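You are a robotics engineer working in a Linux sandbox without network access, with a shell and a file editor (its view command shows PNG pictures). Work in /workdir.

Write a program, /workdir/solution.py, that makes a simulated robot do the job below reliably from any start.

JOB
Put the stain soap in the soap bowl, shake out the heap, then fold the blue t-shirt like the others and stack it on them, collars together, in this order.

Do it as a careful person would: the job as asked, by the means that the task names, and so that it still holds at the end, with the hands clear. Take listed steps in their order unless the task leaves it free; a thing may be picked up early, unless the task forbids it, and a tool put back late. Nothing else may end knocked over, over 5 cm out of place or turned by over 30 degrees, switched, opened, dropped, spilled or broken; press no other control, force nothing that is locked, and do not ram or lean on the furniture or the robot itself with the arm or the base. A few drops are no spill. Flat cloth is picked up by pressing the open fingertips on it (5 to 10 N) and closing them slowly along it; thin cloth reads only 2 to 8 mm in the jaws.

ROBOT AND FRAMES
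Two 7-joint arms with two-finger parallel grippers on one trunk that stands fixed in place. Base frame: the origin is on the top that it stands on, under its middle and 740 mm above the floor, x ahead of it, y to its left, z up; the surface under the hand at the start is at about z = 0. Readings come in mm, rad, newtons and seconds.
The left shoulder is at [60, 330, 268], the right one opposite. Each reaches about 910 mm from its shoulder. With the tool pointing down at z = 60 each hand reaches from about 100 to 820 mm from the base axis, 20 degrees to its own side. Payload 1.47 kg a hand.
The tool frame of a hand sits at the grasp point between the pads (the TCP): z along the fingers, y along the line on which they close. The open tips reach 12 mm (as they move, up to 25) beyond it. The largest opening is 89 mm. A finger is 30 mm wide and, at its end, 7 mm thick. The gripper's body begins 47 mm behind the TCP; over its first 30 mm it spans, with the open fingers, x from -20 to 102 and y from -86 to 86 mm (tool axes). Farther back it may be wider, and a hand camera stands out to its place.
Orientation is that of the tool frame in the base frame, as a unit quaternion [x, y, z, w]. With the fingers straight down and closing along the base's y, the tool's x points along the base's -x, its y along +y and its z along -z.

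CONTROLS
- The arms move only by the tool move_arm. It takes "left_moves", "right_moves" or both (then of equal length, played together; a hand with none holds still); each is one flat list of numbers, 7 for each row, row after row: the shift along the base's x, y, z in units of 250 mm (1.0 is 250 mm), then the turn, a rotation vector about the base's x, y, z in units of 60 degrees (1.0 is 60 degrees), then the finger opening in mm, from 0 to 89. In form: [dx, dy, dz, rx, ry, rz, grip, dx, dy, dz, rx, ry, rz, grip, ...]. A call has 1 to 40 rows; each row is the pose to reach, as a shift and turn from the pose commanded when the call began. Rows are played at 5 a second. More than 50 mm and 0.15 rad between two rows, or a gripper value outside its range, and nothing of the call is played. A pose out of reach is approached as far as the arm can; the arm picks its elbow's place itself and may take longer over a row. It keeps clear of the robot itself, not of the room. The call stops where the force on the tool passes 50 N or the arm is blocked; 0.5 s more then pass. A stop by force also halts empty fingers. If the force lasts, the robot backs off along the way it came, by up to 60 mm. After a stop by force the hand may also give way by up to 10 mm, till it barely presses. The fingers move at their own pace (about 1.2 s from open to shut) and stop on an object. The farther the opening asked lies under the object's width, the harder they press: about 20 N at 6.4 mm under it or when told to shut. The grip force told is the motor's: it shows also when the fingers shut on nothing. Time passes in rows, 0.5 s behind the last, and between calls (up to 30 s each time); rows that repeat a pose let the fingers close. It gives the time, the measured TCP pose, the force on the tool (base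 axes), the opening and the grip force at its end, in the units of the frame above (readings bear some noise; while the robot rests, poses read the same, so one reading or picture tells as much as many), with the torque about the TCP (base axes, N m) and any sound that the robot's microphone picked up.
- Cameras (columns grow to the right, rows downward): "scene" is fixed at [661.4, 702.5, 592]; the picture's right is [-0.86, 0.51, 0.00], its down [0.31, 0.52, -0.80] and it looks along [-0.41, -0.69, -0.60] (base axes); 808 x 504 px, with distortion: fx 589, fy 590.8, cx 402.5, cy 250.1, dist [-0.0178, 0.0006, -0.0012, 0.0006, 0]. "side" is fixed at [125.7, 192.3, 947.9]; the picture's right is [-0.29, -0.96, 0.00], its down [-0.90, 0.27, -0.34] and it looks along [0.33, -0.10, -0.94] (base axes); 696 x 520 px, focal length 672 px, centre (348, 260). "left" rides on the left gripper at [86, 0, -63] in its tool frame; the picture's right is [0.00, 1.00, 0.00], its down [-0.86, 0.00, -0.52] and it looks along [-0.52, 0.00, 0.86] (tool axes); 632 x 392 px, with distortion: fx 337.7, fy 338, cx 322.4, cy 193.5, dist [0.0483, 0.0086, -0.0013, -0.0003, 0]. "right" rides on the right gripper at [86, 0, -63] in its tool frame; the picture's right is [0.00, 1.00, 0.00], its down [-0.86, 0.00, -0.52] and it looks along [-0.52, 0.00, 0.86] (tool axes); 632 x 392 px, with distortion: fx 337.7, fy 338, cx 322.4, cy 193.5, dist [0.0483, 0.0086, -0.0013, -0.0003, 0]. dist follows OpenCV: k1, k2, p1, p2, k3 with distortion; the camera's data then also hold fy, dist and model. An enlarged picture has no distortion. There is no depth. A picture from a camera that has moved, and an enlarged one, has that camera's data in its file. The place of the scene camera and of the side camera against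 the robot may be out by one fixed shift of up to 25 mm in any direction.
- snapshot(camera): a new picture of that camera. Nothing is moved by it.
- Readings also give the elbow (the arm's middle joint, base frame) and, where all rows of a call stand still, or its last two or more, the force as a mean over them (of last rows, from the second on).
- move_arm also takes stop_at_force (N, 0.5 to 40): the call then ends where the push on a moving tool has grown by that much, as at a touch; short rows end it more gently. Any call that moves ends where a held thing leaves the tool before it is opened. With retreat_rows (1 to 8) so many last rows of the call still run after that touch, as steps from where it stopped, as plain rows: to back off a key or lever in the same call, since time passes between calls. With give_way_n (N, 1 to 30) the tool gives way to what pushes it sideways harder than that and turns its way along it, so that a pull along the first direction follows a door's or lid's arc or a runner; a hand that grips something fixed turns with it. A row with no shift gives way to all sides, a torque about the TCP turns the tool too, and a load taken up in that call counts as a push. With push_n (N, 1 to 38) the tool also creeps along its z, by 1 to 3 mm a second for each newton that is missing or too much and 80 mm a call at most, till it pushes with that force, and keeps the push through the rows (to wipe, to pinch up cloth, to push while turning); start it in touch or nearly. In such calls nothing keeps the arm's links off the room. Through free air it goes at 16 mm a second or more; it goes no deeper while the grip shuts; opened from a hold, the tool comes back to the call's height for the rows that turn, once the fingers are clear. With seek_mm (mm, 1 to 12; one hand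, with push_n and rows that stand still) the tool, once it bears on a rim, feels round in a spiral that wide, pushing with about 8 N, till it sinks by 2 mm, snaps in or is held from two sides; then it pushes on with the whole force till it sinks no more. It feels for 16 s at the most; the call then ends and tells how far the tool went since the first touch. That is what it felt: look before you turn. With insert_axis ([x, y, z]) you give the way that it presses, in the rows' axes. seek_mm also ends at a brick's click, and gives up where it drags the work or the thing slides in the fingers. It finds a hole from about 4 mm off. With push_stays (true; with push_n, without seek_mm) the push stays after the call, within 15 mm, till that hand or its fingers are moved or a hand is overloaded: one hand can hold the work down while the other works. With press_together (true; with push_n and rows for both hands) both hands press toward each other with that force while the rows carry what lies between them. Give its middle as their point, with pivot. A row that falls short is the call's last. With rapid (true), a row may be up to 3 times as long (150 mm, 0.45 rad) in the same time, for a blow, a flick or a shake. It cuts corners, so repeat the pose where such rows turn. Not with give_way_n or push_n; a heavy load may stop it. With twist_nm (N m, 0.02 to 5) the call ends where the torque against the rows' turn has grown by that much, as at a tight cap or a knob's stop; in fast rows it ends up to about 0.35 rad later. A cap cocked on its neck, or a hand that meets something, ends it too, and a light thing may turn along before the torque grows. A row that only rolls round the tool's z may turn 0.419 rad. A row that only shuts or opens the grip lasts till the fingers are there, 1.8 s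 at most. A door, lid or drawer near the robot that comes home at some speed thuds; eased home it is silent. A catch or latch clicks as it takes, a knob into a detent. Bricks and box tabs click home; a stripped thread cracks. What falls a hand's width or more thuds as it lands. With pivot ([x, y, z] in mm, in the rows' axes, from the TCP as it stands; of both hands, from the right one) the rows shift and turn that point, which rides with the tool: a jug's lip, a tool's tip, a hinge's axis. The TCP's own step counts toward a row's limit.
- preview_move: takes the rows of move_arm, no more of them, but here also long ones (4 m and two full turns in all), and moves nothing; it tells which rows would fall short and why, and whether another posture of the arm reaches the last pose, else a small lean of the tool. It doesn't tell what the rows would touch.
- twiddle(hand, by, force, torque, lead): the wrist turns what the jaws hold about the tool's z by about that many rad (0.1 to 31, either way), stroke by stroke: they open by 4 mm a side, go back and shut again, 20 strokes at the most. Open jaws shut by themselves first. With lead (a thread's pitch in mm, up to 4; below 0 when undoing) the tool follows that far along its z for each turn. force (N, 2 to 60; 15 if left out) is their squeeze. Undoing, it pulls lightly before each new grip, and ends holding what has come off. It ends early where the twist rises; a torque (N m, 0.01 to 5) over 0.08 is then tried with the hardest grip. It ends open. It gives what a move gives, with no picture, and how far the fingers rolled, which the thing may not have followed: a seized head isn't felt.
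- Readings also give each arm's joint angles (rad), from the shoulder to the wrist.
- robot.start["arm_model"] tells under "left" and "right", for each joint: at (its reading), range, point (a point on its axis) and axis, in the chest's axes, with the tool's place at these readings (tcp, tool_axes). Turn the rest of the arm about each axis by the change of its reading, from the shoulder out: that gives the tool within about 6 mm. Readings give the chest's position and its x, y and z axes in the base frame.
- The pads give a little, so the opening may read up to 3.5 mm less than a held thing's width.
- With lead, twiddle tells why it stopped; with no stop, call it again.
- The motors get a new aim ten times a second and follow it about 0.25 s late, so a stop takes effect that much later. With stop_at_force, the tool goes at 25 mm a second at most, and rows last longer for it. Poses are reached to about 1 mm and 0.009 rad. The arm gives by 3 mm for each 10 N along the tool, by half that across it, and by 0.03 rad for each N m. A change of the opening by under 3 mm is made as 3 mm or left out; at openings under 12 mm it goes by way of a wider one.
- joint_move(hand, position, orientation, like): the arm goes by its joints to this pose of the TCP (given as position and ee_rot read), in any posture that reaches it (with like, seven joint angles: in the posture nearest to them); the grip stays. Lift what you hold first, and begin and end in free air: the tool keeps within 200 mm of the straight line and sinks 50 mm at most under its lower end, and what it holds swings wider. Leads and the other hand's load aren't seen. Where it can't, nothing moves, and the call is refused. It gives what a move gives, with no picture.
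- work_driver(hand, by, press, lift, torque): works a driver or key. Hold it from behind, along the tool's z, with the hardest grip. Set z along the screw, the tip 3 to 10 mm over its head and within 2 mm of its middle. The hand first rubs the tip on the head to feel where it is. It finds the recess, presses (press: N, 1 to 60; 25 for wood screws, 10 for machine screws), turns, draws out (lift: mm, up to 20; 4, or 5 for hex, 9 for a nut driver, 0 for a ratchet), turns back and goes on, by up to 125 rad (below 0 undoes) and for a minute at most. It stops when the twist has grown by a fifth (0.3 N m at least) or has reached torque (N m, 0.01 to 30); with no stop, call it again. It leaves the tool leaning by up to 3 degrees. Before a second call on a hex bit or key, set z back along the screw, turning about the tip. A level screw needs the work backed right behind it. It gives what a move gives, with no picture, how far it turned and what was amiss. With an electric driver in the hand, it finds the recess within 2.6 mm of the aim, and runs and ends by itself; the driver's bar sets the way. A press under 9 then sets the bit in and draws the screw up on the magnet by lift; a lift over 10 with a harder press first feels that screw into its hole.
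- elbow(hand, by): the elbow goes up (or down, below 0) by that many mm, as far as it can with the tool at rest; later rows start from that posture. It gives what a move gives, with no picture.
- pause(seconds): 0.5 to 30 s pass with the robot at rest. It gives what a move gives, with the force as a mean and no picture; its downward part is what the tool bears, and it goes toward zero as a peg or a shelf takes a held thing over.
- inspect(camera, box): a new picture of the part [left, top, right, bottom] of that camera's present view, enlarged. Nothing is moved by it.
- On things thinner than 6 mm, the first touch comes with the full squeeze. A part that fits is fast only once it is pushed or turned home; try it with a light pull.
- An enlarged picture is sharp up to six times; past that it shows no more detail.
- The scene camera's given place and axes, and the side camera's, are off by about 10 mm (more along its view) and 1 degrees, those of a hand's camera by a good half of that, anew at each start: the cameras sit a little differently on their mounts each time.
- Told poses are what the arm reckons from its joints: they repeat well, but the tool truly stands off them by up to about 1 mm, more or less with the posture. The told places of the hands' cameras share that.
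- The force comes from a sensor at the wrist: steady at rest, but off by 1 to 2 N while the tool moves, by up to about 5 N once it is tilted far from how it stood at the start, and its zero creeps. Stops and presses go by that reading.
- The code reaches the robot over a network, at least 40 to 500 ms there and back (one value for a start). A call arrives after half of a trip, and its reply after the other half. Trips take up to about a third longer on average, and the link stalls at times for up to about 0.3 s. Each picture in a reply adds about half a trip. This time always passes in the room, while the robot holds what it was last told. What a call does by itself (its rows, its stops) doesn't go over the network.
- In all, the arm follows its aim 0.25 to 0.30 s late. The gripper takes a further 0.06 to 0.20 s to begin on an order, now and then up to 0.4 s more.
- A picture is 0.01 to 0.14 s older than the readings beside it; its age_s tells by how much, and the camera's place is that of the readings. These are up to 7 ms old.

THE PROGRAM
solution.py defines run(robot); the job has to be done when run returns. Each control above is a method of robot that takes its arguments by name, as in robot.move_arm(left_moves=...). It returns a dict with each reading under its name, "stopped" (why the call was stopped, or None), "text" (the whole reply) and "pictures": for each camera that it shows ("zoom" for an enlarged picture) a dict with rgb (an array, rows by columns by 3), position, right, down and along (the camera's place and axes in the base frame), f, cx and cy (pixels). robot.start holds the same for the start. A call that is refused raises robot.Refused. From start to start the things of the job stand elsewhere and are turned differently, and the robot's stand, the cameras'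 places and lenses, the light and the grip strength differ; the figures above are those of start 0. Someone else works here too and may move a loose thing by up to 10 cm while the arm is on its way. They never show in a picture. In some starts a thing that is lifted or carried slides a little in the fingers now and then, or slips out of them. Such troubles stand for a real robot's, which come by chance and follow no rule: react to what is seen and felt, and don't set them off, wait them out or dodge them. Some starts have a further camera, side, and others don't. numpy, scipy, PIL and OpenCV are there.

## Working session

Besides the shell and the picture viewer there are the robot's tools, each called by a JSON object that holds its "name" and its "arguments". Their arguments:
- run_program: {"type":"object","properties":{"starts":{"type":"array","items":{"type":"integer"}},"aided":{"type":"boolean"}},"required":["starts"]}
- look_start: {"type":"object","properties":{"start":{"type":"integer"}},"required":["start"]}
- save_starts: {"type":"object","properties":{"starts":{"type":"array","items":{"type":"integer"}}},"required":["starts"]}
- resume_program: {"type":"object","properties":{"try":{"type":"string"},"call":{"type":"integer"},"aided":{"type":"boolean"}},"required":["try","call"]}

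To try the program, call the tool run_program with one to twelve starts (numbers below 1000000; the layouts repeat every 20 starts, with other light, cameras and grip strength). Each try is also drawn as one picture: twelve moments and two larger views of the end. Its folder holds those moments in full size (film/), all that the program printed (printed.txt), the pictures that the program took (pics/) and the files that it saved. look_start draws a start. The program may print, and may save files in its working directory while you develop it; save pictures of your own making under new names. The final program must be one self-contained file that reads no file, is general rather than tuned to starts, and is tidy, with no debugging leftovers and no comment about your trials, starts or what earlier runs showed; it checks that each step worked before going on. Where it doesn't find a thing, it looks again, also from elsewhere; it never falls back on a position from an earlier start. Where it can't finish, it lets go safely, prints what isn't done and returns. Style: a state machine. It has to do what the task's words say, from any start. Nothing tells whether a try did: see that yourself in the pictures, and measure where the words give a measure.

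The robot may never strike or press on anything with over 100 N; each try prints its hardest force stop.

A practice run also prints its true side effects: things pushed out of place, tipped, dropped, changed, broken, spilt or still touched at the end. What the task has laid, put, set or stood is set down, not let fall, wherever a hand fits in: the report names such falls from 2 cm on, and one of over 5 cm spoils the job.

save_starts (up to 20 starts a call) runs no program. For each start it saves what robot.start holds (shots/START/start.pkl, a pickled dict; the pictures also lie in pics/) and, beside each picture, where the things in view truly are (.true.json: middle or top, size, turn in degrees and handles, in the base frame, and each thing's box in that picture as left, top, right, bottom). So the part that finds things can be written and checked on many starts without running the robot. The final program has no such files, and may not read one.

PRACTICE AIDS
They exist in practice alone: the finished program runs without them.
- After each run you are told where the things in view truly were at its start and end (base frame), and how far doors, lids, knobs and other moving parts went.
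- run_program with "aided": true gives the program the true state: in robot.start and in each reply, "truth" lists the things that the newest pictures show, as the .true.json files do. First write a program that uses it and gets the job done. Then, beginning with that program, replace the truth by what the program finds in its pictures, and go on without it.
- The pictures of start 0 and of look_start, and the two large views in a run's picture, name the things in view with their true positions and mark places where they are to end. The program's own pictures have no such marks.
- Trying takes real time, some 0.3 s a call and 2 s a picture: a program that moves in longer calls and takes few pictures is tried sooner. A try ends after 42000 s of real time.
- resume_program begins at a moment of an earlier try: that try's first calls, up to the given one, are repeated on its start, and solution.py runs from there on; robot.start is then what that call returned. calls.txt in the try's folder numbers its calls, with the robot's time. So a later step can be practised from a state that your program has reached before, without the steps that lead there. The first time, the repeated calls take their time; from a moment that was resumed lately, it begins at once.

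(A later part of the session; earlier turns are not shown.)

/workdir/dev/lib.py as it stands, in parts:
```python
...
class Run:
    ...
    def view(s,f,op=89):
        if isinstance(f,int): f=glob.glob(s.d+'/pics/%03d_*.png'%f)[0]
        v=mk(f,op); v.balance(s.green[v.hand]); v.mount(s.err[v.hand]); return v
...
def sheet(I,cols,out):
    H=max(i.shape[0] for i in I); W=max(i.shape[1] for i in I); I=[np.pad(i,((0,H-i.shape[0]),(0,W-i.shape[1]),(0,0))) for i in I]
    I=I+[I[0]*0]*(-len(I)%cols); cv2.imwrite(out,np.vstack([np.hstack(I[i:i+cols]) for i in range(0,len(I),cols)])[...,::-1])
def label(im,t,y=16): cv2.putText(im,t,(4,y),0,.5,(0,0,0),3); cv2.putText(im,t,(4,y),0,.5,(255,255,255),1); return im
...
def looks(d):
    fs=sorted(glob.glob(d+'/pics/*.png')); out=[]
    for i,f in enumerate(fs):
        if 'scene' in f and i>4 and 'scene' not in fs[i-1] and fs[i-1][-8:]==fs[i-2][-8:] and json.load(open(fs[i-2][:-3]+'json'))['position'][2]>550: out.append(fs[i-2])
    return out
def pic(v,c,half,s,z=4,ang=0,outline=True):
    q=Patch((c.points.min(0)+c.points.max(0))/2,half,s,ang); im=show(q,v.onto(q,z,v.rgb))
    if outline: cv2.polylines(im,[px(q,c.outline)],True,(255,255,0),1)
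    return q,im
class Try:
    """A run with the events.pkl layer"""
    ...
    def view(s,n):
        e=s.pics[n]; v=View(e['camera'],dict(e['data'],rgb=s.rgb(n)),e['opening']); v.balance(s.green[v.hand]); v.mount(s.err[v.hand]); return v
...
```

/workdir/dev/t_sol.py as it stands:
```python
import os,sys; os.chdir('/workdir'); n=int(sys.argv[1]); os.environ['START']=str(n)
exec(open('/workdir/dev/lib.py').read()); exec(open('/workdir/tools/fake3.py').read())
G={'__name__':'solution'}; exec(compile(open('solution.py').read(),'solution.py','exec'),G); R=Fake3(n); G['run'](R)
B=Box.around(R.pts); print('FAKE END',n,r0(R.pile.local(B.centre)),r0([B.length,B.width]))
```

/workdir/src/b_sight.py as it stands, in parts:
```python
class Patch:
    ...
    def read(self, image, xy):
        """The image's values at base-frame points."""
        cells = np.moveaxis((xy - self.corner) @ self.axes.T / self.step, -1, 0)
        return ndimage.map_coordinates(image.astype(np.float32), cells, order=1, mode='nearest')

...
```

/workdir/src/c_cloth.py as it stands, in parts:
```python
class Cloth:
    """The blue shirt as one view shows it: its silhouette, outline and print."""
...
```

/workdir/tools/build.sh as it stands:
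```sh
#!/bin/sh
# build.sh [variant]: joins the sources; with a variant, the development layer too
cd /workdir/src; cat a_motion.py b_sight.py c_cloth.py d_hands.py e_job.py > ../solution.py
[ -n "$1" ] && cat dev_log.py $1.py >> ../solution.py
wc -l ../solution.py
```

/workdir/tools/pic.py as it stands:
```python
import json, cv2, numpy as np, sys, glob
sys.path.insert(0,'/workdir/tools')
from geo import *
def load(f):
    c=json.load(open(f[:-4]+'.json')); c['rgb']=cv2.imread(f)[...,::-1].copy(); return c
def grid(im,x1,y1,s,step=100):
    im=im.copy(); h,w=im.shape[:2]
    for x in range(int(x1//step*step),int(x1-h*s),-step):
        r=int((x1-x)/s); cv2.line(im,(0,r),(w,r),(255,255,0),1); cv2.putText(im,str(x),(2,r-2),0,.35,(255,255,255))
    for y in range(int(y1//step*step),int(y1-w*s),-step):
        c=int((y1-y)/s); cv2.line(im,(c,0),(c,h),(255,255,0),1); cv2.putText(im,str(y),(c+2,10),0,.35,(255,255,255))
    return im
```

```bash
cd /workdir; export OMP_NUM_THREADS=1; tools/build.sh v011; python dev/t_sol.py 76 > /tmp/f76.txt 2>&1 & python dev/t_sol.py 61 > /tmp/f61.txt 2>&1; wait; python dev/t_sol.py 63 > /tmp/f63.txt 2>&1 & python dev/t_sol.py 72 > /tmp/f72.txt 2>&1; wait; for n in 76 61 63 72; do grep -v STATE /tmp/f$n.txt | cut -c1-170 | head -40; done
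```

```text
1355 ../solution.py
variant {} ({'follow': 0}, {'follow': 0}) {'slant': 0, 'bite': 32, 'loss': 14} 110 50
found bowl [236.06915283 541.39892578] soap [449.7, 75.3, 51.3, 71.1, 46.5] pile [509.4, -199.6, -19.9, 233.0, 207.9] table [300.0, 128.0, 90.0, 1164.0, 764.0]
let_go
spot [180.0, 20.0, 20.0, 0.0, 0.0] [260.0, 230.0, -20.0, 0.0, 0.0]
take cost 31.5 {'left': ([677, 223, 0], -25, 0, '->', [349, 445, 14], ''), 'right': ([481, 286, 7], 5, 35, '->', [190, 8, 14], '')}
   near 15 1 18.0 (np.int64(12), np.int64(17))
   fake: up
take cost 10.5 {'left': ([637, 244, 0], -111, 0, '->', [136, 171, 15], ''), 'right': ([523, -49, 0], 69, 0, '->', [243, -124, 12], '')}
   fake: flat
take cost 22.6 {'right': ([144, 182, 7], -162, 35, '->', [177, 83, 12], ''), 'left': ([449, 373, 0], 18, 0, '->', [531, 129, 20], '')}
   low 30 right 2 50.0 23
   low 31 right 0 50.0 23
   low 31 right 1 50.0 23
   low 31 right 2 50.0 23
   low 31 right 3 50.0 23
   low 31 right 4 50.0 23
   low 31 right 5 50.0 23
   fake: flat
take cost 3.0 {'left': ([247, -128, 0], -162, 0, '->', [214, -29, 15], ''), 'right': ([606, -99, 0], 18, 0, '->', [522, 154, 20], '')}
   fake: flat
take cost 13.7 {'left': ([589, 256, 0], 109, 0, '->', [189, 122, 24], ''), 'right': ([648, 85, 3], -71, 15, '->', [244, -50, 24], '')}
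   fake: packet
take cost 45.0 {'right': ([391, 94, 0], 108, 0, '->', [590, -229, 53], 0)}
   fake: packet
let_go
END 304.4 real 21
FAKE END 76 [-9, 0] [249, 219]
variant {'slant': 90} ({'trail': 40}, {'trail': 40}) {'slant': 90, 'loss': 5} 150 65
found bowl [180.09675598 511.5647583 ] soap [471.7, 70.6, 21.8, 70.6, 46.0] pile [523.2, -167.1, -1.9, 231.7, 208.4] table [300.0, 128.0, 90.0, 1164.0, 764.0]
let_go
spot [220.0, -10.0, 50.0, 0.0, 0.0] [260.0, 310.0, -20.0, 0.0, 0.0]
take cost 9.2 {'left': ([637, 244, 0], -15, 0, '->', [349, 525, 14], ''), 'right': ([431, 282, 7], 10, 35, '->', [190, 88, 14], '')}
   fake: up
take cost 58.6 {'left': ([606, 356, 0], -6, 0, '->', [106, 99, 12], ''), 'right': ([571, 39, 0], -6, 0, '->', [347, -103, 12], '')}
   fake: flat
take cost 21.2 {'right': ([102, 104, 3], 52, 15, '->', [182, 41, 20], ''), 'left': ([246, 433, 3], 52, 15, '->', [453, 273, 28], '')}
   fake: flat
take cost 9.9 {'right': ([359, -96, 0], 52, 0, '->', [277, -32, 17], ''), 'left': ([641, 128, 0], 52, 0, '->', [430, 292, 20], '')}
   fake: flat
take cost 13.2 {'left': ([426, 410, 0], 52, 0, '->', [169, 76, 24], ''), 'right': ([572, 300, 7], 52, 35, '->', [313, -37, 24], '')}
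   near 44 6 24.0 (np.int64(27), np.int64(24))
   near 44 7 23.0 (np.int64(27), np.int64(24))
   near 44 8 22.0 (np.int64(27), np.int64(24))
   near 44 9 21.0 (np.int64(27), np.int64(24))
   near 44 10 20.0 (np.int64(27), np.int64(24))
   near 44 11 19.0 (np.int64(27), np.int64(24))
   near 44 12 19.0 (np.int64(27), np.int64(24))
   near 44 13 18.0 (np.int64(27), np.int64(24))
   near 44 14 18.0 (np.int64(27), np.int64(24))
   near 44 15 17.0 (np.int64(27), np.int64(24))
   near 44 16 17.0 (np.int64(27), np.int64(24))
   near 44 17 17.0 (np.int64(27), np.int64(24))
   near 45 0 17.0 (np.int64(27), np.int64(24))
   near 45 1 17.0 (np.int64(27), np.int64(24))
   near 45 2 17.0 (np.int64(27), np.int64(24))
   near 45 3 17.0 (np.int64(27), np.int64(24))
   near 45 4 17.0 (np.int64(27), np.int64(24))
   near 45 5 17.0 (np.int64(27), np.int64(24))
   near 45 6 17.0 (np.int64(27), np.int64(24))
   fake: packet
take cost 13.5 {'right': ([353, 32, 0], 52, 0, '->', [521, -232, 53], -90)}
   fake: packet
let_go
END 304.6 real 30
FAKE END 61 [-2, 3] [253, 218]
variant {'follow': 0} ({}, {}) {} 70 50
found bowl [240.74998474 173.05262756] soap [445.8, -253.0, 45.0, 68.9, 44.2] pile [520.3, -512.6, 7.0, 233.3, 208.6] table [300.0, -172.0, 90.0, 1172.0, 764.0]
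let_go
spot [200.0, -110.0, 10.0, 0.0, 0.0] [260.0, -180.0, 30.0, 0.0, 0.0]
take cost 1.6 {'left': ([426, -75, 0], -30, 0, '->', [152, 26, 14], ''), 'right': ([615, -196, 0], -35, 0, '->', [385, -376, 14], '')}
   fake: up
take cost 17.2 {'left': ([456, 123, 0], -51, 0, '->', [183, 46, 12], ''), 'right': ([654, -121, 0], 129, 0, '->', [237, -263, 15], '')}
   fake: flat
take cost 0.6 {'right': ([192, 55, 0], 9, 0, '->', [208, -48, 12], ''), 'left': ([525, 193, 0], 9, 0, '->', [564, -63, 20], '')}
   fake: flat
take cost 2.4 {'left': ([241, -268, 0], 9, 0, '->', [226, -165, 12], ''), 'right': ([599, -300, 0], 9, 0, '->', [559, -35, 20], '')}
   fake: flat
take cost 8.4 {'left': ([638, 52, 0], -36, 0, '->', [233, -10, 24], ''), 'right': ([667, -126, 3], -126, 15, '->', [258, -188, 27], '')}
   fake: packet
take cost 4.5 {'right': ([332, -177, 0], 8, 0, '->', [529, -585, 53], -90)}
   fake: packet
let_go
END 298.4 real 23
FAKE END 63 [-2, -1] [248, 218]
variant {'bite': 32} ({'bite': 30, 'loss': 10}, {'bite': 30, 'loss': 25}) {'bite': 32, 'loss': 10} 70 65
found bowl [ 120.48562622 -150.22966003] soap [586.4, 172.1, 84.8, 70.6, 46.2] pile [840.6, 200.0, 80.0, 233.1, 208.7] table [520.0, 16.0, 180.0, 1172.0, 764.0]
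let_go
spot [420.0, -260.0, 90.0, 0.0, 0.0] [310.0, 0.0, 0.0, 0.0, 0.0]
take cost 8.8 {'left': ([481, 293, 0], 50, 0, '->', [320, 232, 14], ''), 'right': ([345, 115, 0], 55, 0, '->', [320, -232, 14], '')}
   fake: up
take cost 20.2 {'left': ([650, 146, 0], -85, 0, '->', [263, -250, 12], ''), 'right': ([675, -166, 0], -85, 0, '->', [577, -250, 12], '')}
   fake: flat
take cost 5.4 {'right': ([247, -250, 4], -88, 20, '->', [370, -245, 12], ''), 'left': ([149, 97, 0], -88, 0, '->', [429, 107, 20], '')}
   fake: flat
take cost 0.0 {'right': ([590, -237, 0], 92, 0, '->', [465, -242, 12], ''), 'left': ([662, 116, 0], 92, 0, '->', [375, 106, 20], '')}
   fake: flat
take cost 8.3 {'left': ([308, 197, 4], 47, 20, '->', [323, -226, 28], ''), 'right': ([490, 208, 0], -43, 0, '->', [506, -222, 24], '')}
   fake: packet
take cost 21.1 {'left': ([409, -47, 0], 2, 0, '->', [854, 279, 63], 0)}
   fake: packet
let_go
END 315.6 real 35
FAKE END 72 [-2, 2] [251, 213]
```

{"name": "run_program", "arguments": {"starts": [62,72,60,61,76,78,63,69,64,67,75,73], "aided": true}}

```text
start 62: the program ran to its end; ended at 545 s after 224 calls; force stops 0; side effects: none; picture: runs/011_start62/film.png
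truly, at the start (base frame, mm): stain soap middle [559.0, 149.0, 13.0], turned -105.0 degrees; bowl top [119.0, -149.0, 5.0], turned -53.0 degrees; blue painting t-shirt middle [422.0, 212.0, 35.0], its own corners (two of the hem, then the upper outer ends) [[412.0, 292.0, 2.0], [443.0, 221.0, 1.0], [327.0, 179.0, 1.0], [483.0, 284.0, 3.0]], the middle of its top edge [386.0, 112.0, 2.0], 17% lying open; soap bowl middle [119.0, -149.0, 18.0], turned -53.0 degrees
truly, at the end (base frame, mm): stain soap middle [122.0, -146.0, 18.0], turned -149.0 degrees; bowl top [119.0, -149.0, 5.0], turned -53.0 degrees; blue painting t-shirt middle [422.0, 24.0, 4.0], its own corners (two of the hem, then the upper outer ends) [[243.0, -193.0, 2.0], [578.0, -214.0, 3.0], [584.0, 127.0, 1.0], [258.0, 149.0, 1.0]], the middle of its top edge [423.0, 247.0, 2.0], 89% lying open; soap bowl middle [119.0, -149.0, 18.0], turned -53.0 degrees
cap

start 72: the program ran to its end; ended at 510 s after 207 calls; force stops 0; side effects: none; picture: runs/011_start72/film.png
truly, at the start (base frame, mm): stain soap middle [586.0, 172.0, 13.0], turned -96.0 degrees; bowl top [125.0, -153.0, 5.0], turned -119.0 degrees; blue painting t-shirt middle [410.0, 200.0, 35.0], its own corners (two of the hem, then the upper outer ends) [[419.0, 280.0, 2.0], [433.0, 203.0, 1.0], [310.0, 190.0, 1.0], [486.0, 255.0, 3.0]], the middle of its top edge [351.0, 111.0, 2.0], 17% lying open; soap bowl middle [125.0, -153.0, 18.0], turned -119.0 degrees
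truly, at the end (base frame, mm): stain soap middle [128.0, -150.0, 18.0], turned -141.0 degrees; bowl top [125.0, -153.0, 5.0], turned -119.0 degrees; blue painting t-shirt middle [841.0, 173.0, 55.0], its own corners (two of the hem, then the upper outer ends) [[948.0, 96.0, 46.0], [823.0, 60.0, 43.0], [740.0, 200.0, 21.0], [916.0, 127.0, 45.0]], the middle of its top edge [842.0, 100.0, 55.0], 27% lying open

start 60: the program ran to its end; ended at 360 s after 169 calls; force stops 0; side effects: none; picture: runs/011_start60/film.png
truly, at the start (base frame, mm): stain soap middle [476.0, -74.0, 13.0], turned 106.0 degrees; bowl top [259.0, 418.0, 5.0], turned 177.0 degrees; blue painting t-shirt middle [502.0, 127.0, 35.0], its own corners (two of the hem, then the upper outer ends) [[578.0, 155.0, 2.0], [516.0, 108.0, 1.0], [447.0, 211.0, 1.0], [587.0, 85.0, 3.0]], the middle of its top edge [397.0, 137.0, 2.0], 17% lying open; folded red t-shirt middle [483.0, -268.0, 31.0], turned 79.0 degrees; folded yellow t-shirt middle [477.0, -255.0, 10.0], turned 78.0 degrees; soap bowl middle [259.0, 418.0, 18.0], turned 177.0 degrees
truly, at the end (base frame, mm): stain soap middle [264.0, 424.0, 18.0], turned 62.0 degrees; bowl top [259.0, 418.0, 5.0], turned 177.0 degrees; blue painting t-shirt middle [490.0, -296.0, 59.0], its own corners (two of the hem, then the upper outer ends) [[342.0, -331.0, 32.0], [378.0, -201.0, 41.0], [482.0, -288.0, 67.0], [526.0, -368.0, 56.0]], the middle of its top edge [384.0, -278.0, 53.0], 21% lying open; soap bowl middle [259.0, 418.0, 18.0], turned 177.0 degrees; folded red t-shirt middle [481.0, -344.0, 31.0], turned 72.0 degrees; folded yellow t-shirt middle [476.0, -262.0, 10.0], turned 78.0 degrees

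start 61: the program ran to its end; ended at 450 s after 193 calls; force stops 0; side effects: none; picture: runs/011_start61/film.png
truly, at the start (base frame, mm): stain soap middle [472.0, 70.0, 13.0], turned -159.0 degrees; bowl top [180.0, 511.0, 5.0], turned 169.0 degrees; blue painting t-shirt middle [523.0, 277.0, 35.0], its own corners (two of the hem, then the upper outer ends) [[601.0, 297.0, 2.0], [534.0, 257.0, 1.0], [478.0, 367.0, 1.0], [602.0, 226.0, 3.0]], the middle of its top edge [419.0, 300.0, 2.0], 17% lying open; soap bowl middle [180.0, 511.0, 18.0], turned 169.0 degrees; small canvas middle [380.0, 870.0, 129.0], turned -3.0 degrees; folded red t-shirt middle [523.0, -167.0, 31.0], turned 88.0 degrees; folded yellow t-shirt middle [517.0, -161.0, 10.0], turned 87.0 degrees
truly, at the end (base frame, mm): stain soap middle [180.0, 510.0, 18.0], turned 67.0 degrees; bowl top [180.0, 511.0, 5.0], turned 169.0 degrees; blue painting t-shirt middle [378.0, 190.0, 12.0], its own corners (two of the hem, then the upper outer ends) [[329.0, 466.0, 18.0], [452.0, 324.0, 1.0], [377.0, 104.0, 6.0], [398.0, 159.0, 26.0]], the middle of its top edge [422.0, 108.0, 24.0], 53% lying open; soap bowl middle [180.0, 511.0, 18.0], turned 169.0 degrees
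Trouble in lay_flat: a move fell short
Trouble in letting go: a move fell short
Trouble in shake_out: no two points of the shirt are in reach
Trouble in shake_out: no two points of the shirt are in reach
Trouble in shake_out: no two points of the shirt are in reach
Trouble in shake_out: no two points of the shirt are in reach
Not done: the blue shirt is not neatly on the pile

start 76: the program ran to its end; ended at 304 s after 148 calls; force stops 0; side effects: none; picture: runs/011_start76/film.png
truly, at the start (base frame, mm): stain soap middle [450.0, 75.0, 13.0], turned -128.0 degrees; bowl top [236.0, 541.0, 5.0], turned -158.0 degrees; blue painting t-shirt middle [570.0, 269.0, 35.0], its own corners (two of the hem, then the upper outer ends) [[650.0, 278.0, 2.0], [578.0, 248.0, 1.0], [538.0, 364.0, 1.0], [642.0, 207.0, 3.0]], the middle of its top edge [470.0, 306.0, 2.0], 17% lying open; soap bowl middle [236.0, 541.0, 18.0], turned -158.0 degrees; folded red t-shirt middle [509.0, -200.0, 31.0], turned 70.0 degrees; folded yellow t-shirt middle [504.0, -193.0, 10.0], turned 69.0 degrees; small canvas middle [380.0, 870.0, 129.0], turned -3.0 degrees
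truly, at the end (base frame, mm): stain soap middle [237.0, 543.0, 18.0], turned -127.0 degrees; bowl top [236.0, 541.0, 5.0], turned -158.0 degrees; blue painting t-shirt middle [525.0, -187.0, 53.0], its own corners (two of the hem, then the upper outer ends) [[411.0, -124.0, 50.0], [429.0, -79.0, 35.0], [591.0, -155.0, 53.0], [527.0, -222.0, 47.0]], the middle of its top edge [447.0, -121.0, 52.0], 28% lying open; soap bowl middle [236.0, 541.0, 18.0], turned -158.0 degrees

start 78: the program ran to its end; ended at 313 s after 148 calls; force stops 0; side effects: none; picture: runs/011_start78/film.png
truly, at the start (base frame, mm): stain soap middle [431.0, 25.0, 13.0], turned 123.0 degrees; bowl top [207.0, 482.0, 5.0], turned 173.0 degrees; blue painting t-shirt middle [464.0, 206.0, 35.0], its own corners (two of the hem, then the upper outer ends) [[542.0, 225.0, 2.0], [475.0, 186.0, 1.0], [420.0, 296.0, 1.0], [542.0, 154.0, 3.0]], the middle of its top edge [360.0, 230.0, 2.0], 17% lying open; soap bowl middle [207.0, 482.0, 18.0], turned 173.0 degrees; folded red t-shirt middle [448.0, -241.0, 31.0], turned 119.0 degrees; small canvas middle [330.0, 820.0, 129.0], turned -3.0 degrees
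truly, at the end (base frame, mm): stain soap middle [209.0, 480.0, 18.0], turned 168.0 degrees; bowl top [207.0, 482.0, 5.0], turned 173.0 degrees; blue painting t-shirt middle [441.0, -228.0, 48.0], its own corners (two of the hem, then the upper outer ends) [[369.0, -318.0, 49.0], [323.0, -212.0, 39.0], [406.0, -177.0, 42.0], [443.0, -286.0, 47.0]], the middle of its top edge [354.0, -306.0, 48.0], 29% lying open; folded red t-shirt middle [462.0, -265.0, 31.0], turned 118.0 degrees; soap bowl middle [207.0, 482.0, 18.0], turned 173.0 degrees; folded yellow t-shirt middle [444.0, -248.0, 10.0], turned 118.0 degrees

start 63: the program ran to its end; ended at 317 s after 146 calls; force stops 0; side effects: none; picture: runs/011_start63/film.png
truly, at the start (base frame, mm): stain soap middle [445.0, -253.0, 13.0], turned -134.0 degrees; bowl top [241.0, 173.0, 5.0], turned 150.0 degrees; blue painting t-shirt middle [516.0, -132.0, 35.0], its own corners (two of the hem, then the upper outer ends) [[597.0, -136.0, 2.0], [521.0, -155.0, 1.0], [499.0, -34.0, 1.0], [578.0, -205.0, 3.0]], the middle of its top edge [423.0, -81.0, 2.0], 17% lying open; soap bowl middle [241.0, 173.0, 18.0], turned 150.0 degrees
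truly, at the end (base frame, mm): stain soap middle [244.0, 174.0, 18.0], turned -135.0 degrees; bowl top [241.0, 173.0, 5.0], turned 150.0 degrees; blue painting t-shirt middle [512.0, -509.0, 38.0], its own corners (two of the hem, then the upper outer ends) [[431.0, -535.0, 29.0], [407.0, -525.0, 48.0], [518.0, -454.0, 23.0], [542.0, -529.0, 32.0]], the middle of its top edge [410.0, -552.0, 40.0], 26% lying open; small canvas middle [380.0, 570.0, 129.0], turned -3.0 degrees

start 69: the program ran to its end; ended at 345 s after 148 calls; force stops 0; side effects: none; picture: runs/011_start69/film.png
truly, at the start (base frame, mm): stain soap middle [472.0, -263.0, 13.0], turned 5.0 degrees; bowl top [210.0, 205.0, 5.0], turned -166.0 degrees; blue painting t-shirt middle [544.0, -21.0, 35.0], its own corners (two of the hem, then the upper outer ends) [[623.0, -37.0, 2.0], [545.0, -44.0, 1.0], [542.0, 79.0, 1.0], [593.0, -102.0, 3.0]], the middle of its top edge [460.0, 45.0, 2.0], 17% lying open; folded red t-shirt middle [479.0, -444.0, 31.0], turned 72.0 degrees; folded yellow t-shirt middle [474.0, -437.0, 10.0], turned 71.0 degrees; soap bowl middle [210.0, 205.0, 18.0], turned -166.0 degrees
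truly, at the end (base frame, mm): stain soap middle [212.0, 205.0, 18.0], turned -40.0 degrees; bowl top [210.0, 205.0, 5.0], turned -166.0 degrees; blue painting t-shirt middle [521.0, -442.0, 53.0], its own corners (two of the hem, then the upper outer ends) [[445.0, -386.0, 51.0], [449.0, -308.0, 21.0], [510.0, -462.0, 66.0], [488.0, -514.0, 51.0]], the middle of its top edge [445.0, -381.0, 53.0], 26% lying open; small canvas middle [380.0, 570.0, 129.0], turned -3.0 degrees; folded red t-shirt middle [489.0, -461.0, 31.0], turned 77.0 degrees; folded yellow t-shirt middle [474.0, -437.0, 10.0], turned 71.0 degrees; soap bowl middle [210.0, 205.0, 18.0], turned -166.0 degrees

start 64: the program ran to its end; ended at 437 s after 218 calls; force stops 0; side effects: wj bowl was pushed out of place; picture: runs/011_start64/film.png
truly, at the start (base frame, mm): stain soap middle [448.0, -125.0, 13.0], turned -19.0 degrees; bowl top [211.0, 319.0, 5.0], turned 155.0 degrees; blue painting t-shirt middle [582.0, 86.0, 35.0], its own corners (two of the hem, then the upper outer ends) [[662.0, 79.0, 2.0], [586.0, 63.0, 1.0], [569.0, 185.0, 1.0], [640.0, 11.0, 3.0]], the middle of its top edge [491.0, 141.0, 2.0], 17% lying open; folded red t-shirt middle [478.0, -323.0, 31.0], turned 72.0 degrees; folded yellow t-shirt middle [474.0, -315.0, 10.0], turned 71.0 degrees; soap bowl middle [211.0, 319.0, 18.0], turned 155.0 degrees; small canvas middle [380.0, 670.0, 129.0], turned -3.0 degrees
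truly, at the end (base frame, mm): stain soap middle [280.0, 287.0, 18.0], turned -18.0 degrees; bowl top [280.0, 299.0, 5.0], turned 145.0 degrees; blue painting t-shirt middle [475.0, -313.0, 54.0], its own corners (two of the hem, then the upper outer ends) [[388.0, -158.0, 19.0], [477.0, -96.0, 15.0], [488.0, -431.0, 66.0], [403.0, -384.0, 50.0]], the middle of its top edge [488.0, -455.0, 34.0], 22% lying open; small canvas middle [380.0, 670.0, 129.0], turned -3.0 degrees; soap bowl middle [280.0, 299.0, 18.0], turned 145.0 degrees; folded red t-shirt middle [478.0, -323.0, 31.0], turned 72.0 degrees; folded yellow t-shirt middle [474.0, -315.0, 10.0], turned 71.0 degrees
Trouble in shake_out: stopped in row 5 (left hand): the held thing left the tool; the commanded pose is now the measured one
Trouble in shake_out: a move fell short
Trouble in letting go: stopped in row 3 (left hand): the held thing left the tool; the commanded pose is now the measured one

start 67: the program ran to its end; ended at 354 s after 146 calls; force stops 0; side effects: none; picture: runs/011_start67/film.png
truly, at the start (base frame, mm): stain soap middle [443.0, -216.0, 13.0], turned 117.0 degrees; bowl top [218.0, 321.0, 5.0], turned -169.0 degrees; blue painting t-shirt middle [453.0, -10.0, 35.0], its own corners (two of the hem, then the upper outer ends) [[531.0, -29.0, 2.0], [453.0, -33.0, 1.0], [454.0, 90.0, 1.0], [499.0, -92.0, 3.0]], the middle of its top edge [371.0, 59.0, 2.0], 17% lying open; soap bowl middle [218.0, 321.0, 18.0], turned -169.0 degrees
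truly, at the end (base frame, mm): stain soap middle [221.0, 323.0, 18.0], turned 26.0 degrees; bowl top [218.0, 321.0, 5.0], turned -169.0 degrees; blue painting t-shirt middle [436.0, -470.0, 36.0], its own corners (two of the hem, then the upper outer ends) [[335.0, -545.0, 50.0], [301.0, -439.0, 11.0], [427.0, -312.0, 9.0], [500.0, -566.0, 49.0]], the middle of its top edge [341.0, -531.0, 47.0], 31% lying open; small canvas middle [330.0, 620.0, 129.0], turned -3.0 degrees; soap bowl middle [218.0, 321.0, 18.0], turned -169.0 degrees

start 75: the program ran to its end; ended at 458 s after 210 calls; force stops 0; side effects: none; picture: runs/011_start75/film.png
truly, at the start (base frame, mm): stain soap middle [502.0, -285.0, 13.0], turned -142.0 degrees; bowl top [159.0, 183.0, 5.0], turned 176.0 degrees; blue painting t-shirt middle [523.0, -45.0, 35.0], its own corners (two of the hem, then the upper outer ends) [[602.0, -30.0, 2.0], [533.0, -66.0, 1.0], [483.0, 47.0, 1.0], [599.0, -101.0, 3.0]], the middle of its top edge [421.0, -17.0, 2.0], 17% lying open; soap bowl middle [159.0, 183.0, 18.0], turned 176.0 degrees
truly, at the end (base frame, mm): stain soap middle [152.0, 188.0, 18.0], turned 128.0 degrees; bowl top [149.0, 191.0, 5.0], turned 176.0 degrees; blue painting t-shirt middle [494.0, -435.0, 43.0], its own corners (two of the hem, then the upper outer ends) [[366.0, -365.0, 10.0], [399.0, -291.0, 16.0], [508.0, -333.0, 49.0], [483.0, -496.0, 48.0]], the middle of its top edge [413.0, -514.0, 43.0], 34% lying open; small canvas middle [380.0, 570.0, 129.0], turned -3.0 degrees; folded red t-shirt middle [513.0, -492.0, 31.0], turned 102.0 degrees; folded yellow t-shirt middle [500.0, -484.0, 10.0], turned 104.0 degrees
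Trouble in shake_out: no two points of the shirt are in reach

start 73: the program ran to its end; ended at 556 s after 263 calls; force stops 0; side effects: none; picture: runs/011_start73/film.png
truly, at the start (base frame, mm): stain soap middle [479.0, -313.0, 13.0], turned 31.0 degrees; bowl top [200.0, 226.0, 5.0], turned 170.0 degrees; blue painting t-shirt middle [492.0, -61.0, 35.0], its own corners (two of the hem, then the upper outer ends) [[571.0, -44.0, 2.0], [503.0, -82.0, 1.0], [450.0, 29.0, 1.0], [570.0, -115.0, 3.0]], the middle of its top edge [389.0, -36.0, 2.0], 17% lying open; folded red t-shirt middle [476.0, -527.0, 31.0], turned 85.0 degrees; soap bowl middle [200.0, 226.0, 18.0], turned 170.0 degrees; folded yellow t-shirt middle [470.0, -518.0, 10.0], turned 83.0 degrees
truly, at the end (base frame, mm): stain soap middle [208.0, 226.0, 18.0], turned -14.0 degrees; bowl top [200.0, 226.0, 5.0], turned 170.0 degrees; blue painting t-shirt middle [414.0, 84.0, 9.0], its own corners (two of the hem, then the upper outer ends) [[329.0, -168.0, 2.0], [465.0, -113.0, 4.0], [511.0, 239.0, 9.0], [567.0, 91.0, 1.0]], the middle of its top edge [359.0, 290.0, 2.0], 59% lying open; soap bowl middle [200.0, 226.0, 18.0], turned 170.0 degrees; small canvas middle [380.0, 570.0, 129.0], turned -3.0 degrees; watercolour parts board middle [520.0, -172.0, -178.0], turned -90.0 degrees
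Trouble in fold_half: the shoulders are out of reach
cap
```

```bash
cd /workdir; for d in runs/011_*; do echo $d; grep -E "variant|spot|STATE (shake|lay|fold|stack|check_stack)|END|CAP" $d/log.txt | awk '{ if ($1=="STATE") printf "%s(%s) ", $2, $8; else print }'; echo; done
```

```text
runs/011_start60
variant {'follow': 0} ({'slant': 90, 'loss': 3}, {'slant': 90, 'loss': 20}) {'slant': 0, 'loss': 20} 70 65
spot [200.0, 40.0, 10.0, 0.0, 0.0] [270.0, 150.0, -20.0, 0.0, 0.0]
shake_out(194) shake_out(1351) lay_flat(2214) fold_side(2829) fold_side(3309) fold_side(3886) fold_half(3886) stack(4932) check_stack(5719) END 359.5 real 5743

runs/011_start61
variant {'slant': 90} ({'trail': 40}, {'trail': 40}) {'slant': 90, 'loss': 5} 150 65
spot [220.0, -10.0, 50.0, 0.0, 0.0] [270.0, 310.0, -20.0, 0.0, 0.0]
shake_out(297) shake_out(1587) shake_out(2803) shake_out(3758) shake_out(4905) lay_flat(5569) shake_out(6060) shake_out(6782) shake_out(6796) shake_out(6812) shake_out(6826) END 450.1 real 6848

runs/011_start62
variant {} ({}, {}) {} 110 65
spot [400.0, -220.0, 90.0, 0.0, 0.0] [300.0, -30.0, 0.0, 0.0, 0.0]
shake_out(299) shake_out(1462) shake_out(2381) shake_out(3421) lay_flat(4734) lay_flat(5343) lay_flat(5968) lay_flat(6497) lay_flat(6981) lay_flat(7437) CAP
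END 545.3 real 8311

runs/011_start63
variant {'follow': 0} ({}, {}) {} 70 50
spot [200.0, -110.0, 10.0, 0.0, 0.0] [270.0, -170.0, 30.0, 0.0, 0.0]
shake_out(319) lay_flat(1644) fold_side(2368) fold_side(2799) fold_side(3323) fold_half(3323) stack(3858) check_stack(4828) END 316.9 real 4874

runs/011_start64
variant {} ({'slant': 90, 'loss': 3}, {'slant': 90, 'loss': 20}) {'slant': 90, 'loss': 5} 150 65
spot [190.0, 30.0, 10.0, 0.0, 0.0] [280.0, 70.0, -10.0, 0.0, 0.0]
shake_out(199) shake_out(1153) shake_out(1868) shake_out(2332) lay_flat(3258) fold_side(3853) fold_side(4492) fold_side(5044) fold_half(5044) stack(5635) check_stack(6202) END 437.2 real 6250

runs/011_start67
variant {'bite': 32} ({'trail': 40}, {'trail': 40}) {'bite': 32, 'loss': 10} 70 65
spot [150.0, -10.0, 0.0, 0.0, 0.0] [260.0, -60.0, 0.0, 0.0, 0.0]
shake_out(322) lay_flat(1859) fold_side(2498) fold_side(3070) fold_side(3650) fold_half(3650) stack(4644) check_stack(5398) END 353.8 real 5428

runs/011_start69
variant {'slant': 90} ({'bite': 30, 'loss': 10}, {'bite': 30, 'loss': 25}) {'slant': 0, 'loss': 20} 110 65
spot [190.0, -80.0, 10.0, 0.0, 0.0] [290.0, 70.0, -10.0, 0.0, 0.0]
shake_out(276) lay_flat(1798) fold_side(2439) fold_side(3076) fold_side(3733) fold_half(3733) stack(4618) check_stack(5491) END 344.7 real 5516

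runs/011_start72
variant {'bite': 32} ({'bite': 30, 'loss': 10}, {'bite': 30, 'loss': 25}) {'bite': 32, 'loss': 10} 70 65
spot [420.0, -210.0, 90.0, 0.0, 0.0] [310.0, 0.0, 0.0, 0.0, 0.0]
shake_out(322) shake_out(1801) shake_out(3456) lay_flat(4862) lay_flat(5523) fold_side(5977) fold_side(6257) fold_side(6585) fold_half(6585) stack(7049) check_stack(7665) END 509.4 real 7846

runs/011_start73
variant {'slant': 90} ({'slant': 90, 'loss': 3}, {'slant': 90, 'loss': 20}) {'slant': 0, 'trail': 40, 'loss': 20} 110 65
spot [200.0, -80.0, 20.0, 0.0, 0.0] [280.0, 80.0, -10.0, 0.0, 0.0]
shake_out(260) shake_out(1334) shake_out(2261) lay_flat(3198) lay_flat(3715) fold_side(4430) fold_side(4938) fold_side(5484) fold_half(5484) shake_out(5505) shake_out(6153) shake_out(6698) shake_out(7148) CAP
END 555.6 real 7646

runs/011_start75
variant {} ({'bite': 30, 'loss': 10}, {'bite': 30, 'loss': 25}) {'slant': 0, 'bite': 32, 'loss': 14} 110 50
spot [230.0, 20.0, -20.0, 0.0, 0.0] [270.0, 100.0, -20.0, 0.0, 0.0]
shake_out(301) shake_out(1358) shake_out(1372) lay_flat(2439) shake_out(3223) lay_flat(3885) fold_side(4937) fold_side(5338) fold_side(5634) fold_half(5634) stack(6091) check_stack(6569) END 457.8 real 6592

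runs/011_start76
variant {} ({'follow': 0}, {'follow': 0}) {'slant': 0, 'bite': 32, 'loss': 14} 110 50
spot [180.0, 20.0, 20.0, 0.0, 0.0] [270.0, 230.0, -20.0, 0.0, 0.0]
shake_out(200) lay_flat(1493) fold_side(2148) fold_side(2594) fold_side(3192) fold_half(3192) stack(3736) check_stack(4599) END 303.7 real 4641

runs/011_start78
variant {'bite': 32} ({}, {}) {'slant': 0, 'trail': 40, 'loss': 20} 150 50
spot [160.0, 20.0, 20.0, 0.0, 0.0] [230.0, 230.0, -20.0, 0.0, 0.0]
shake_out(194) lay_flat(1383) fold_side(1965) fold_side(2449) fold_side(3178) fold_half(3178) stack(3744) check_stack(4626) END 312.6 real 4664
```

```bash
cd /workdir; cat > dev/sheet_looks.py <<'E'
exec(open('/workdir/dev/lib.py').read())
def strip(T,half=330,s=2.6,skip=1):
    I=[]
    for e in T.looks[skip:]:
        v=T.view(e['n'])
        try: c=Cloth(v,T.table,e['z'])
        except Trouble: continue
        q,im=pic(v,c,half,s,e['z'],outline=False); I.append(label(im,'%s %d %s'%(T.name,e['n'],e['state'])))
    return I
if __name__=='__main__':
    I=[]; cols=int(sys.argv[1])
    for a in sys.argv[2:]:
        J=strip(Try(a)); I+=J+[J[0]*0]*(-len(J)%cols)
    sheet(I,cols,'/workdir/view/a.png')
E
python dev/sheet_looks.py 7 60 76 78 63 69
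```

```text
(no output)
```

View /workdir/view/a.png

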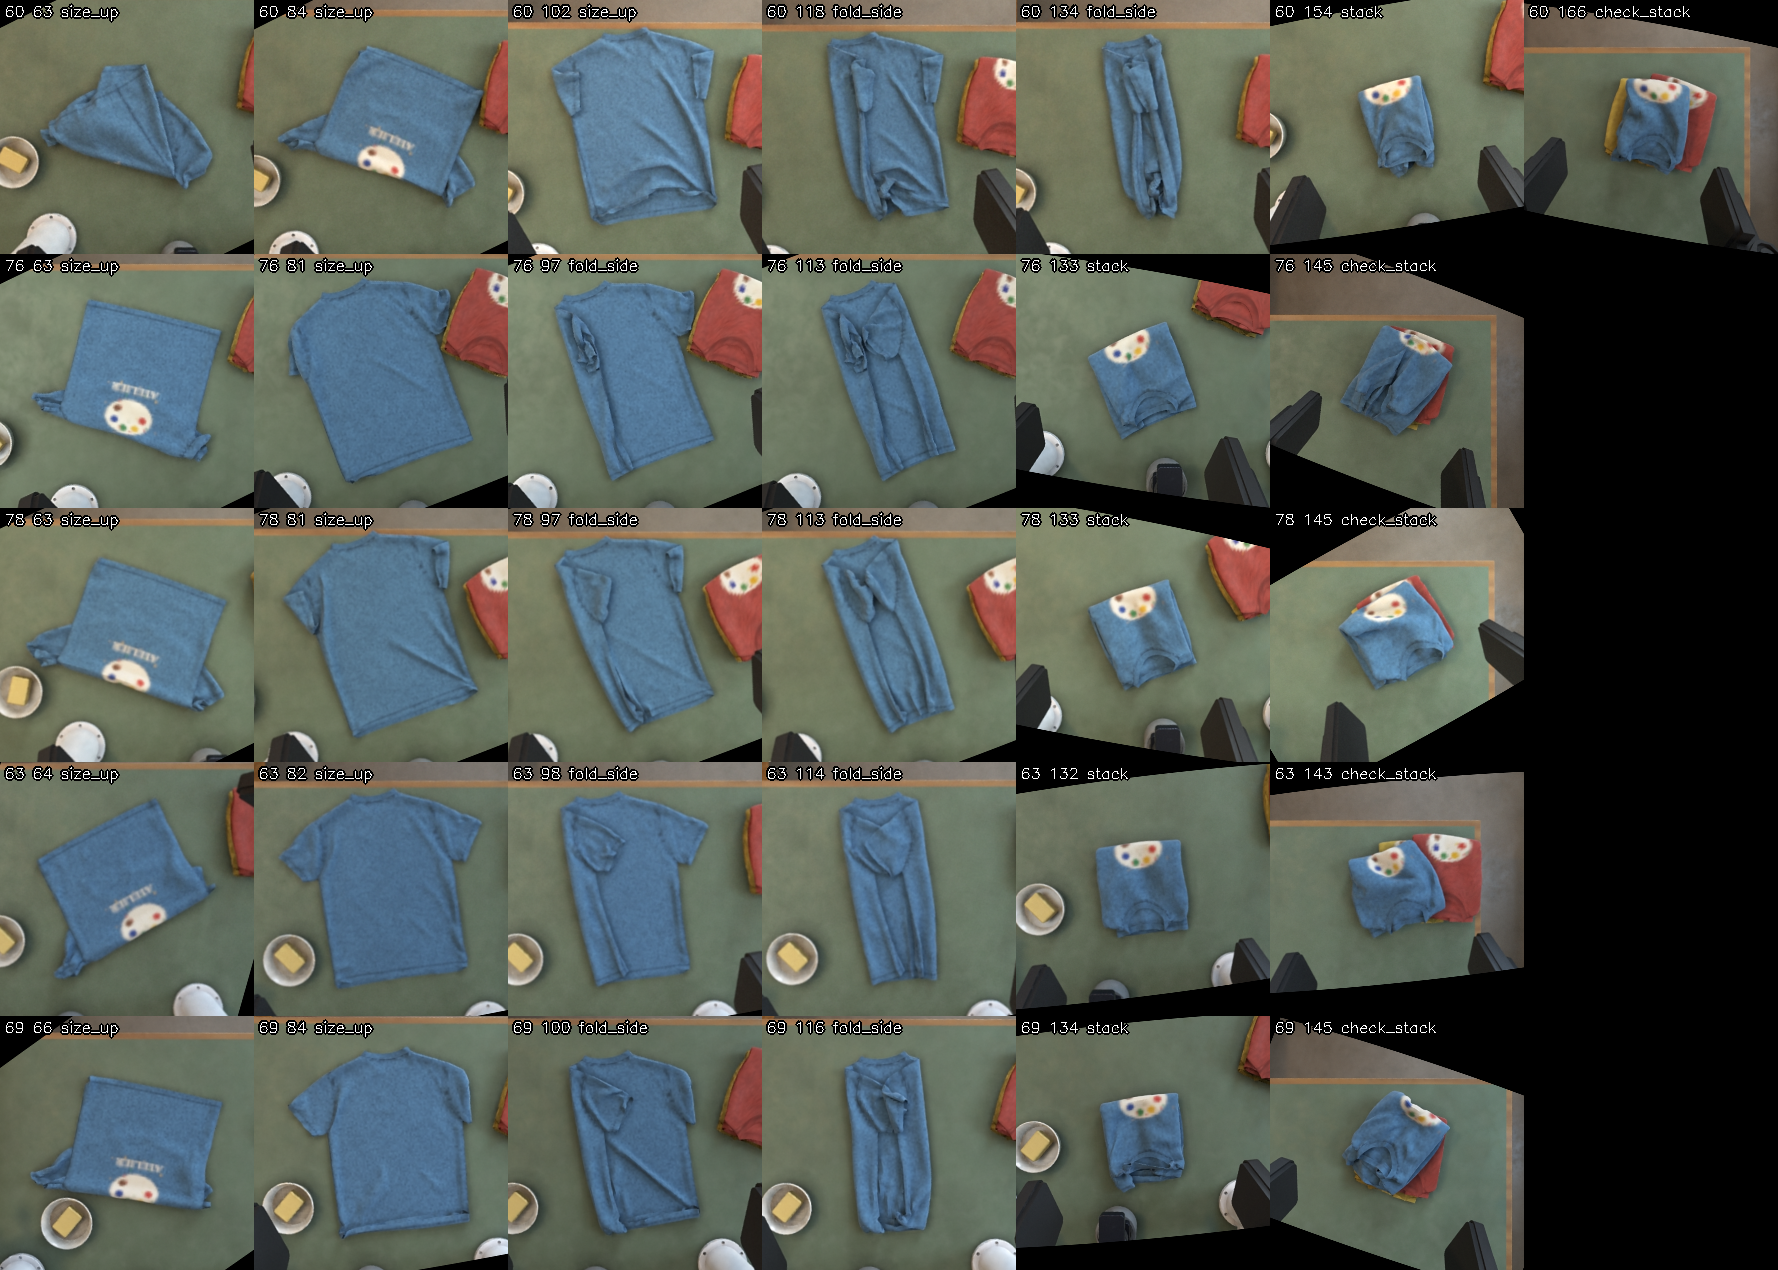

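```bash
cd /workdir; python dev/sheet_looks.py 8 67 64 72 75
```

```text
(no output)
```

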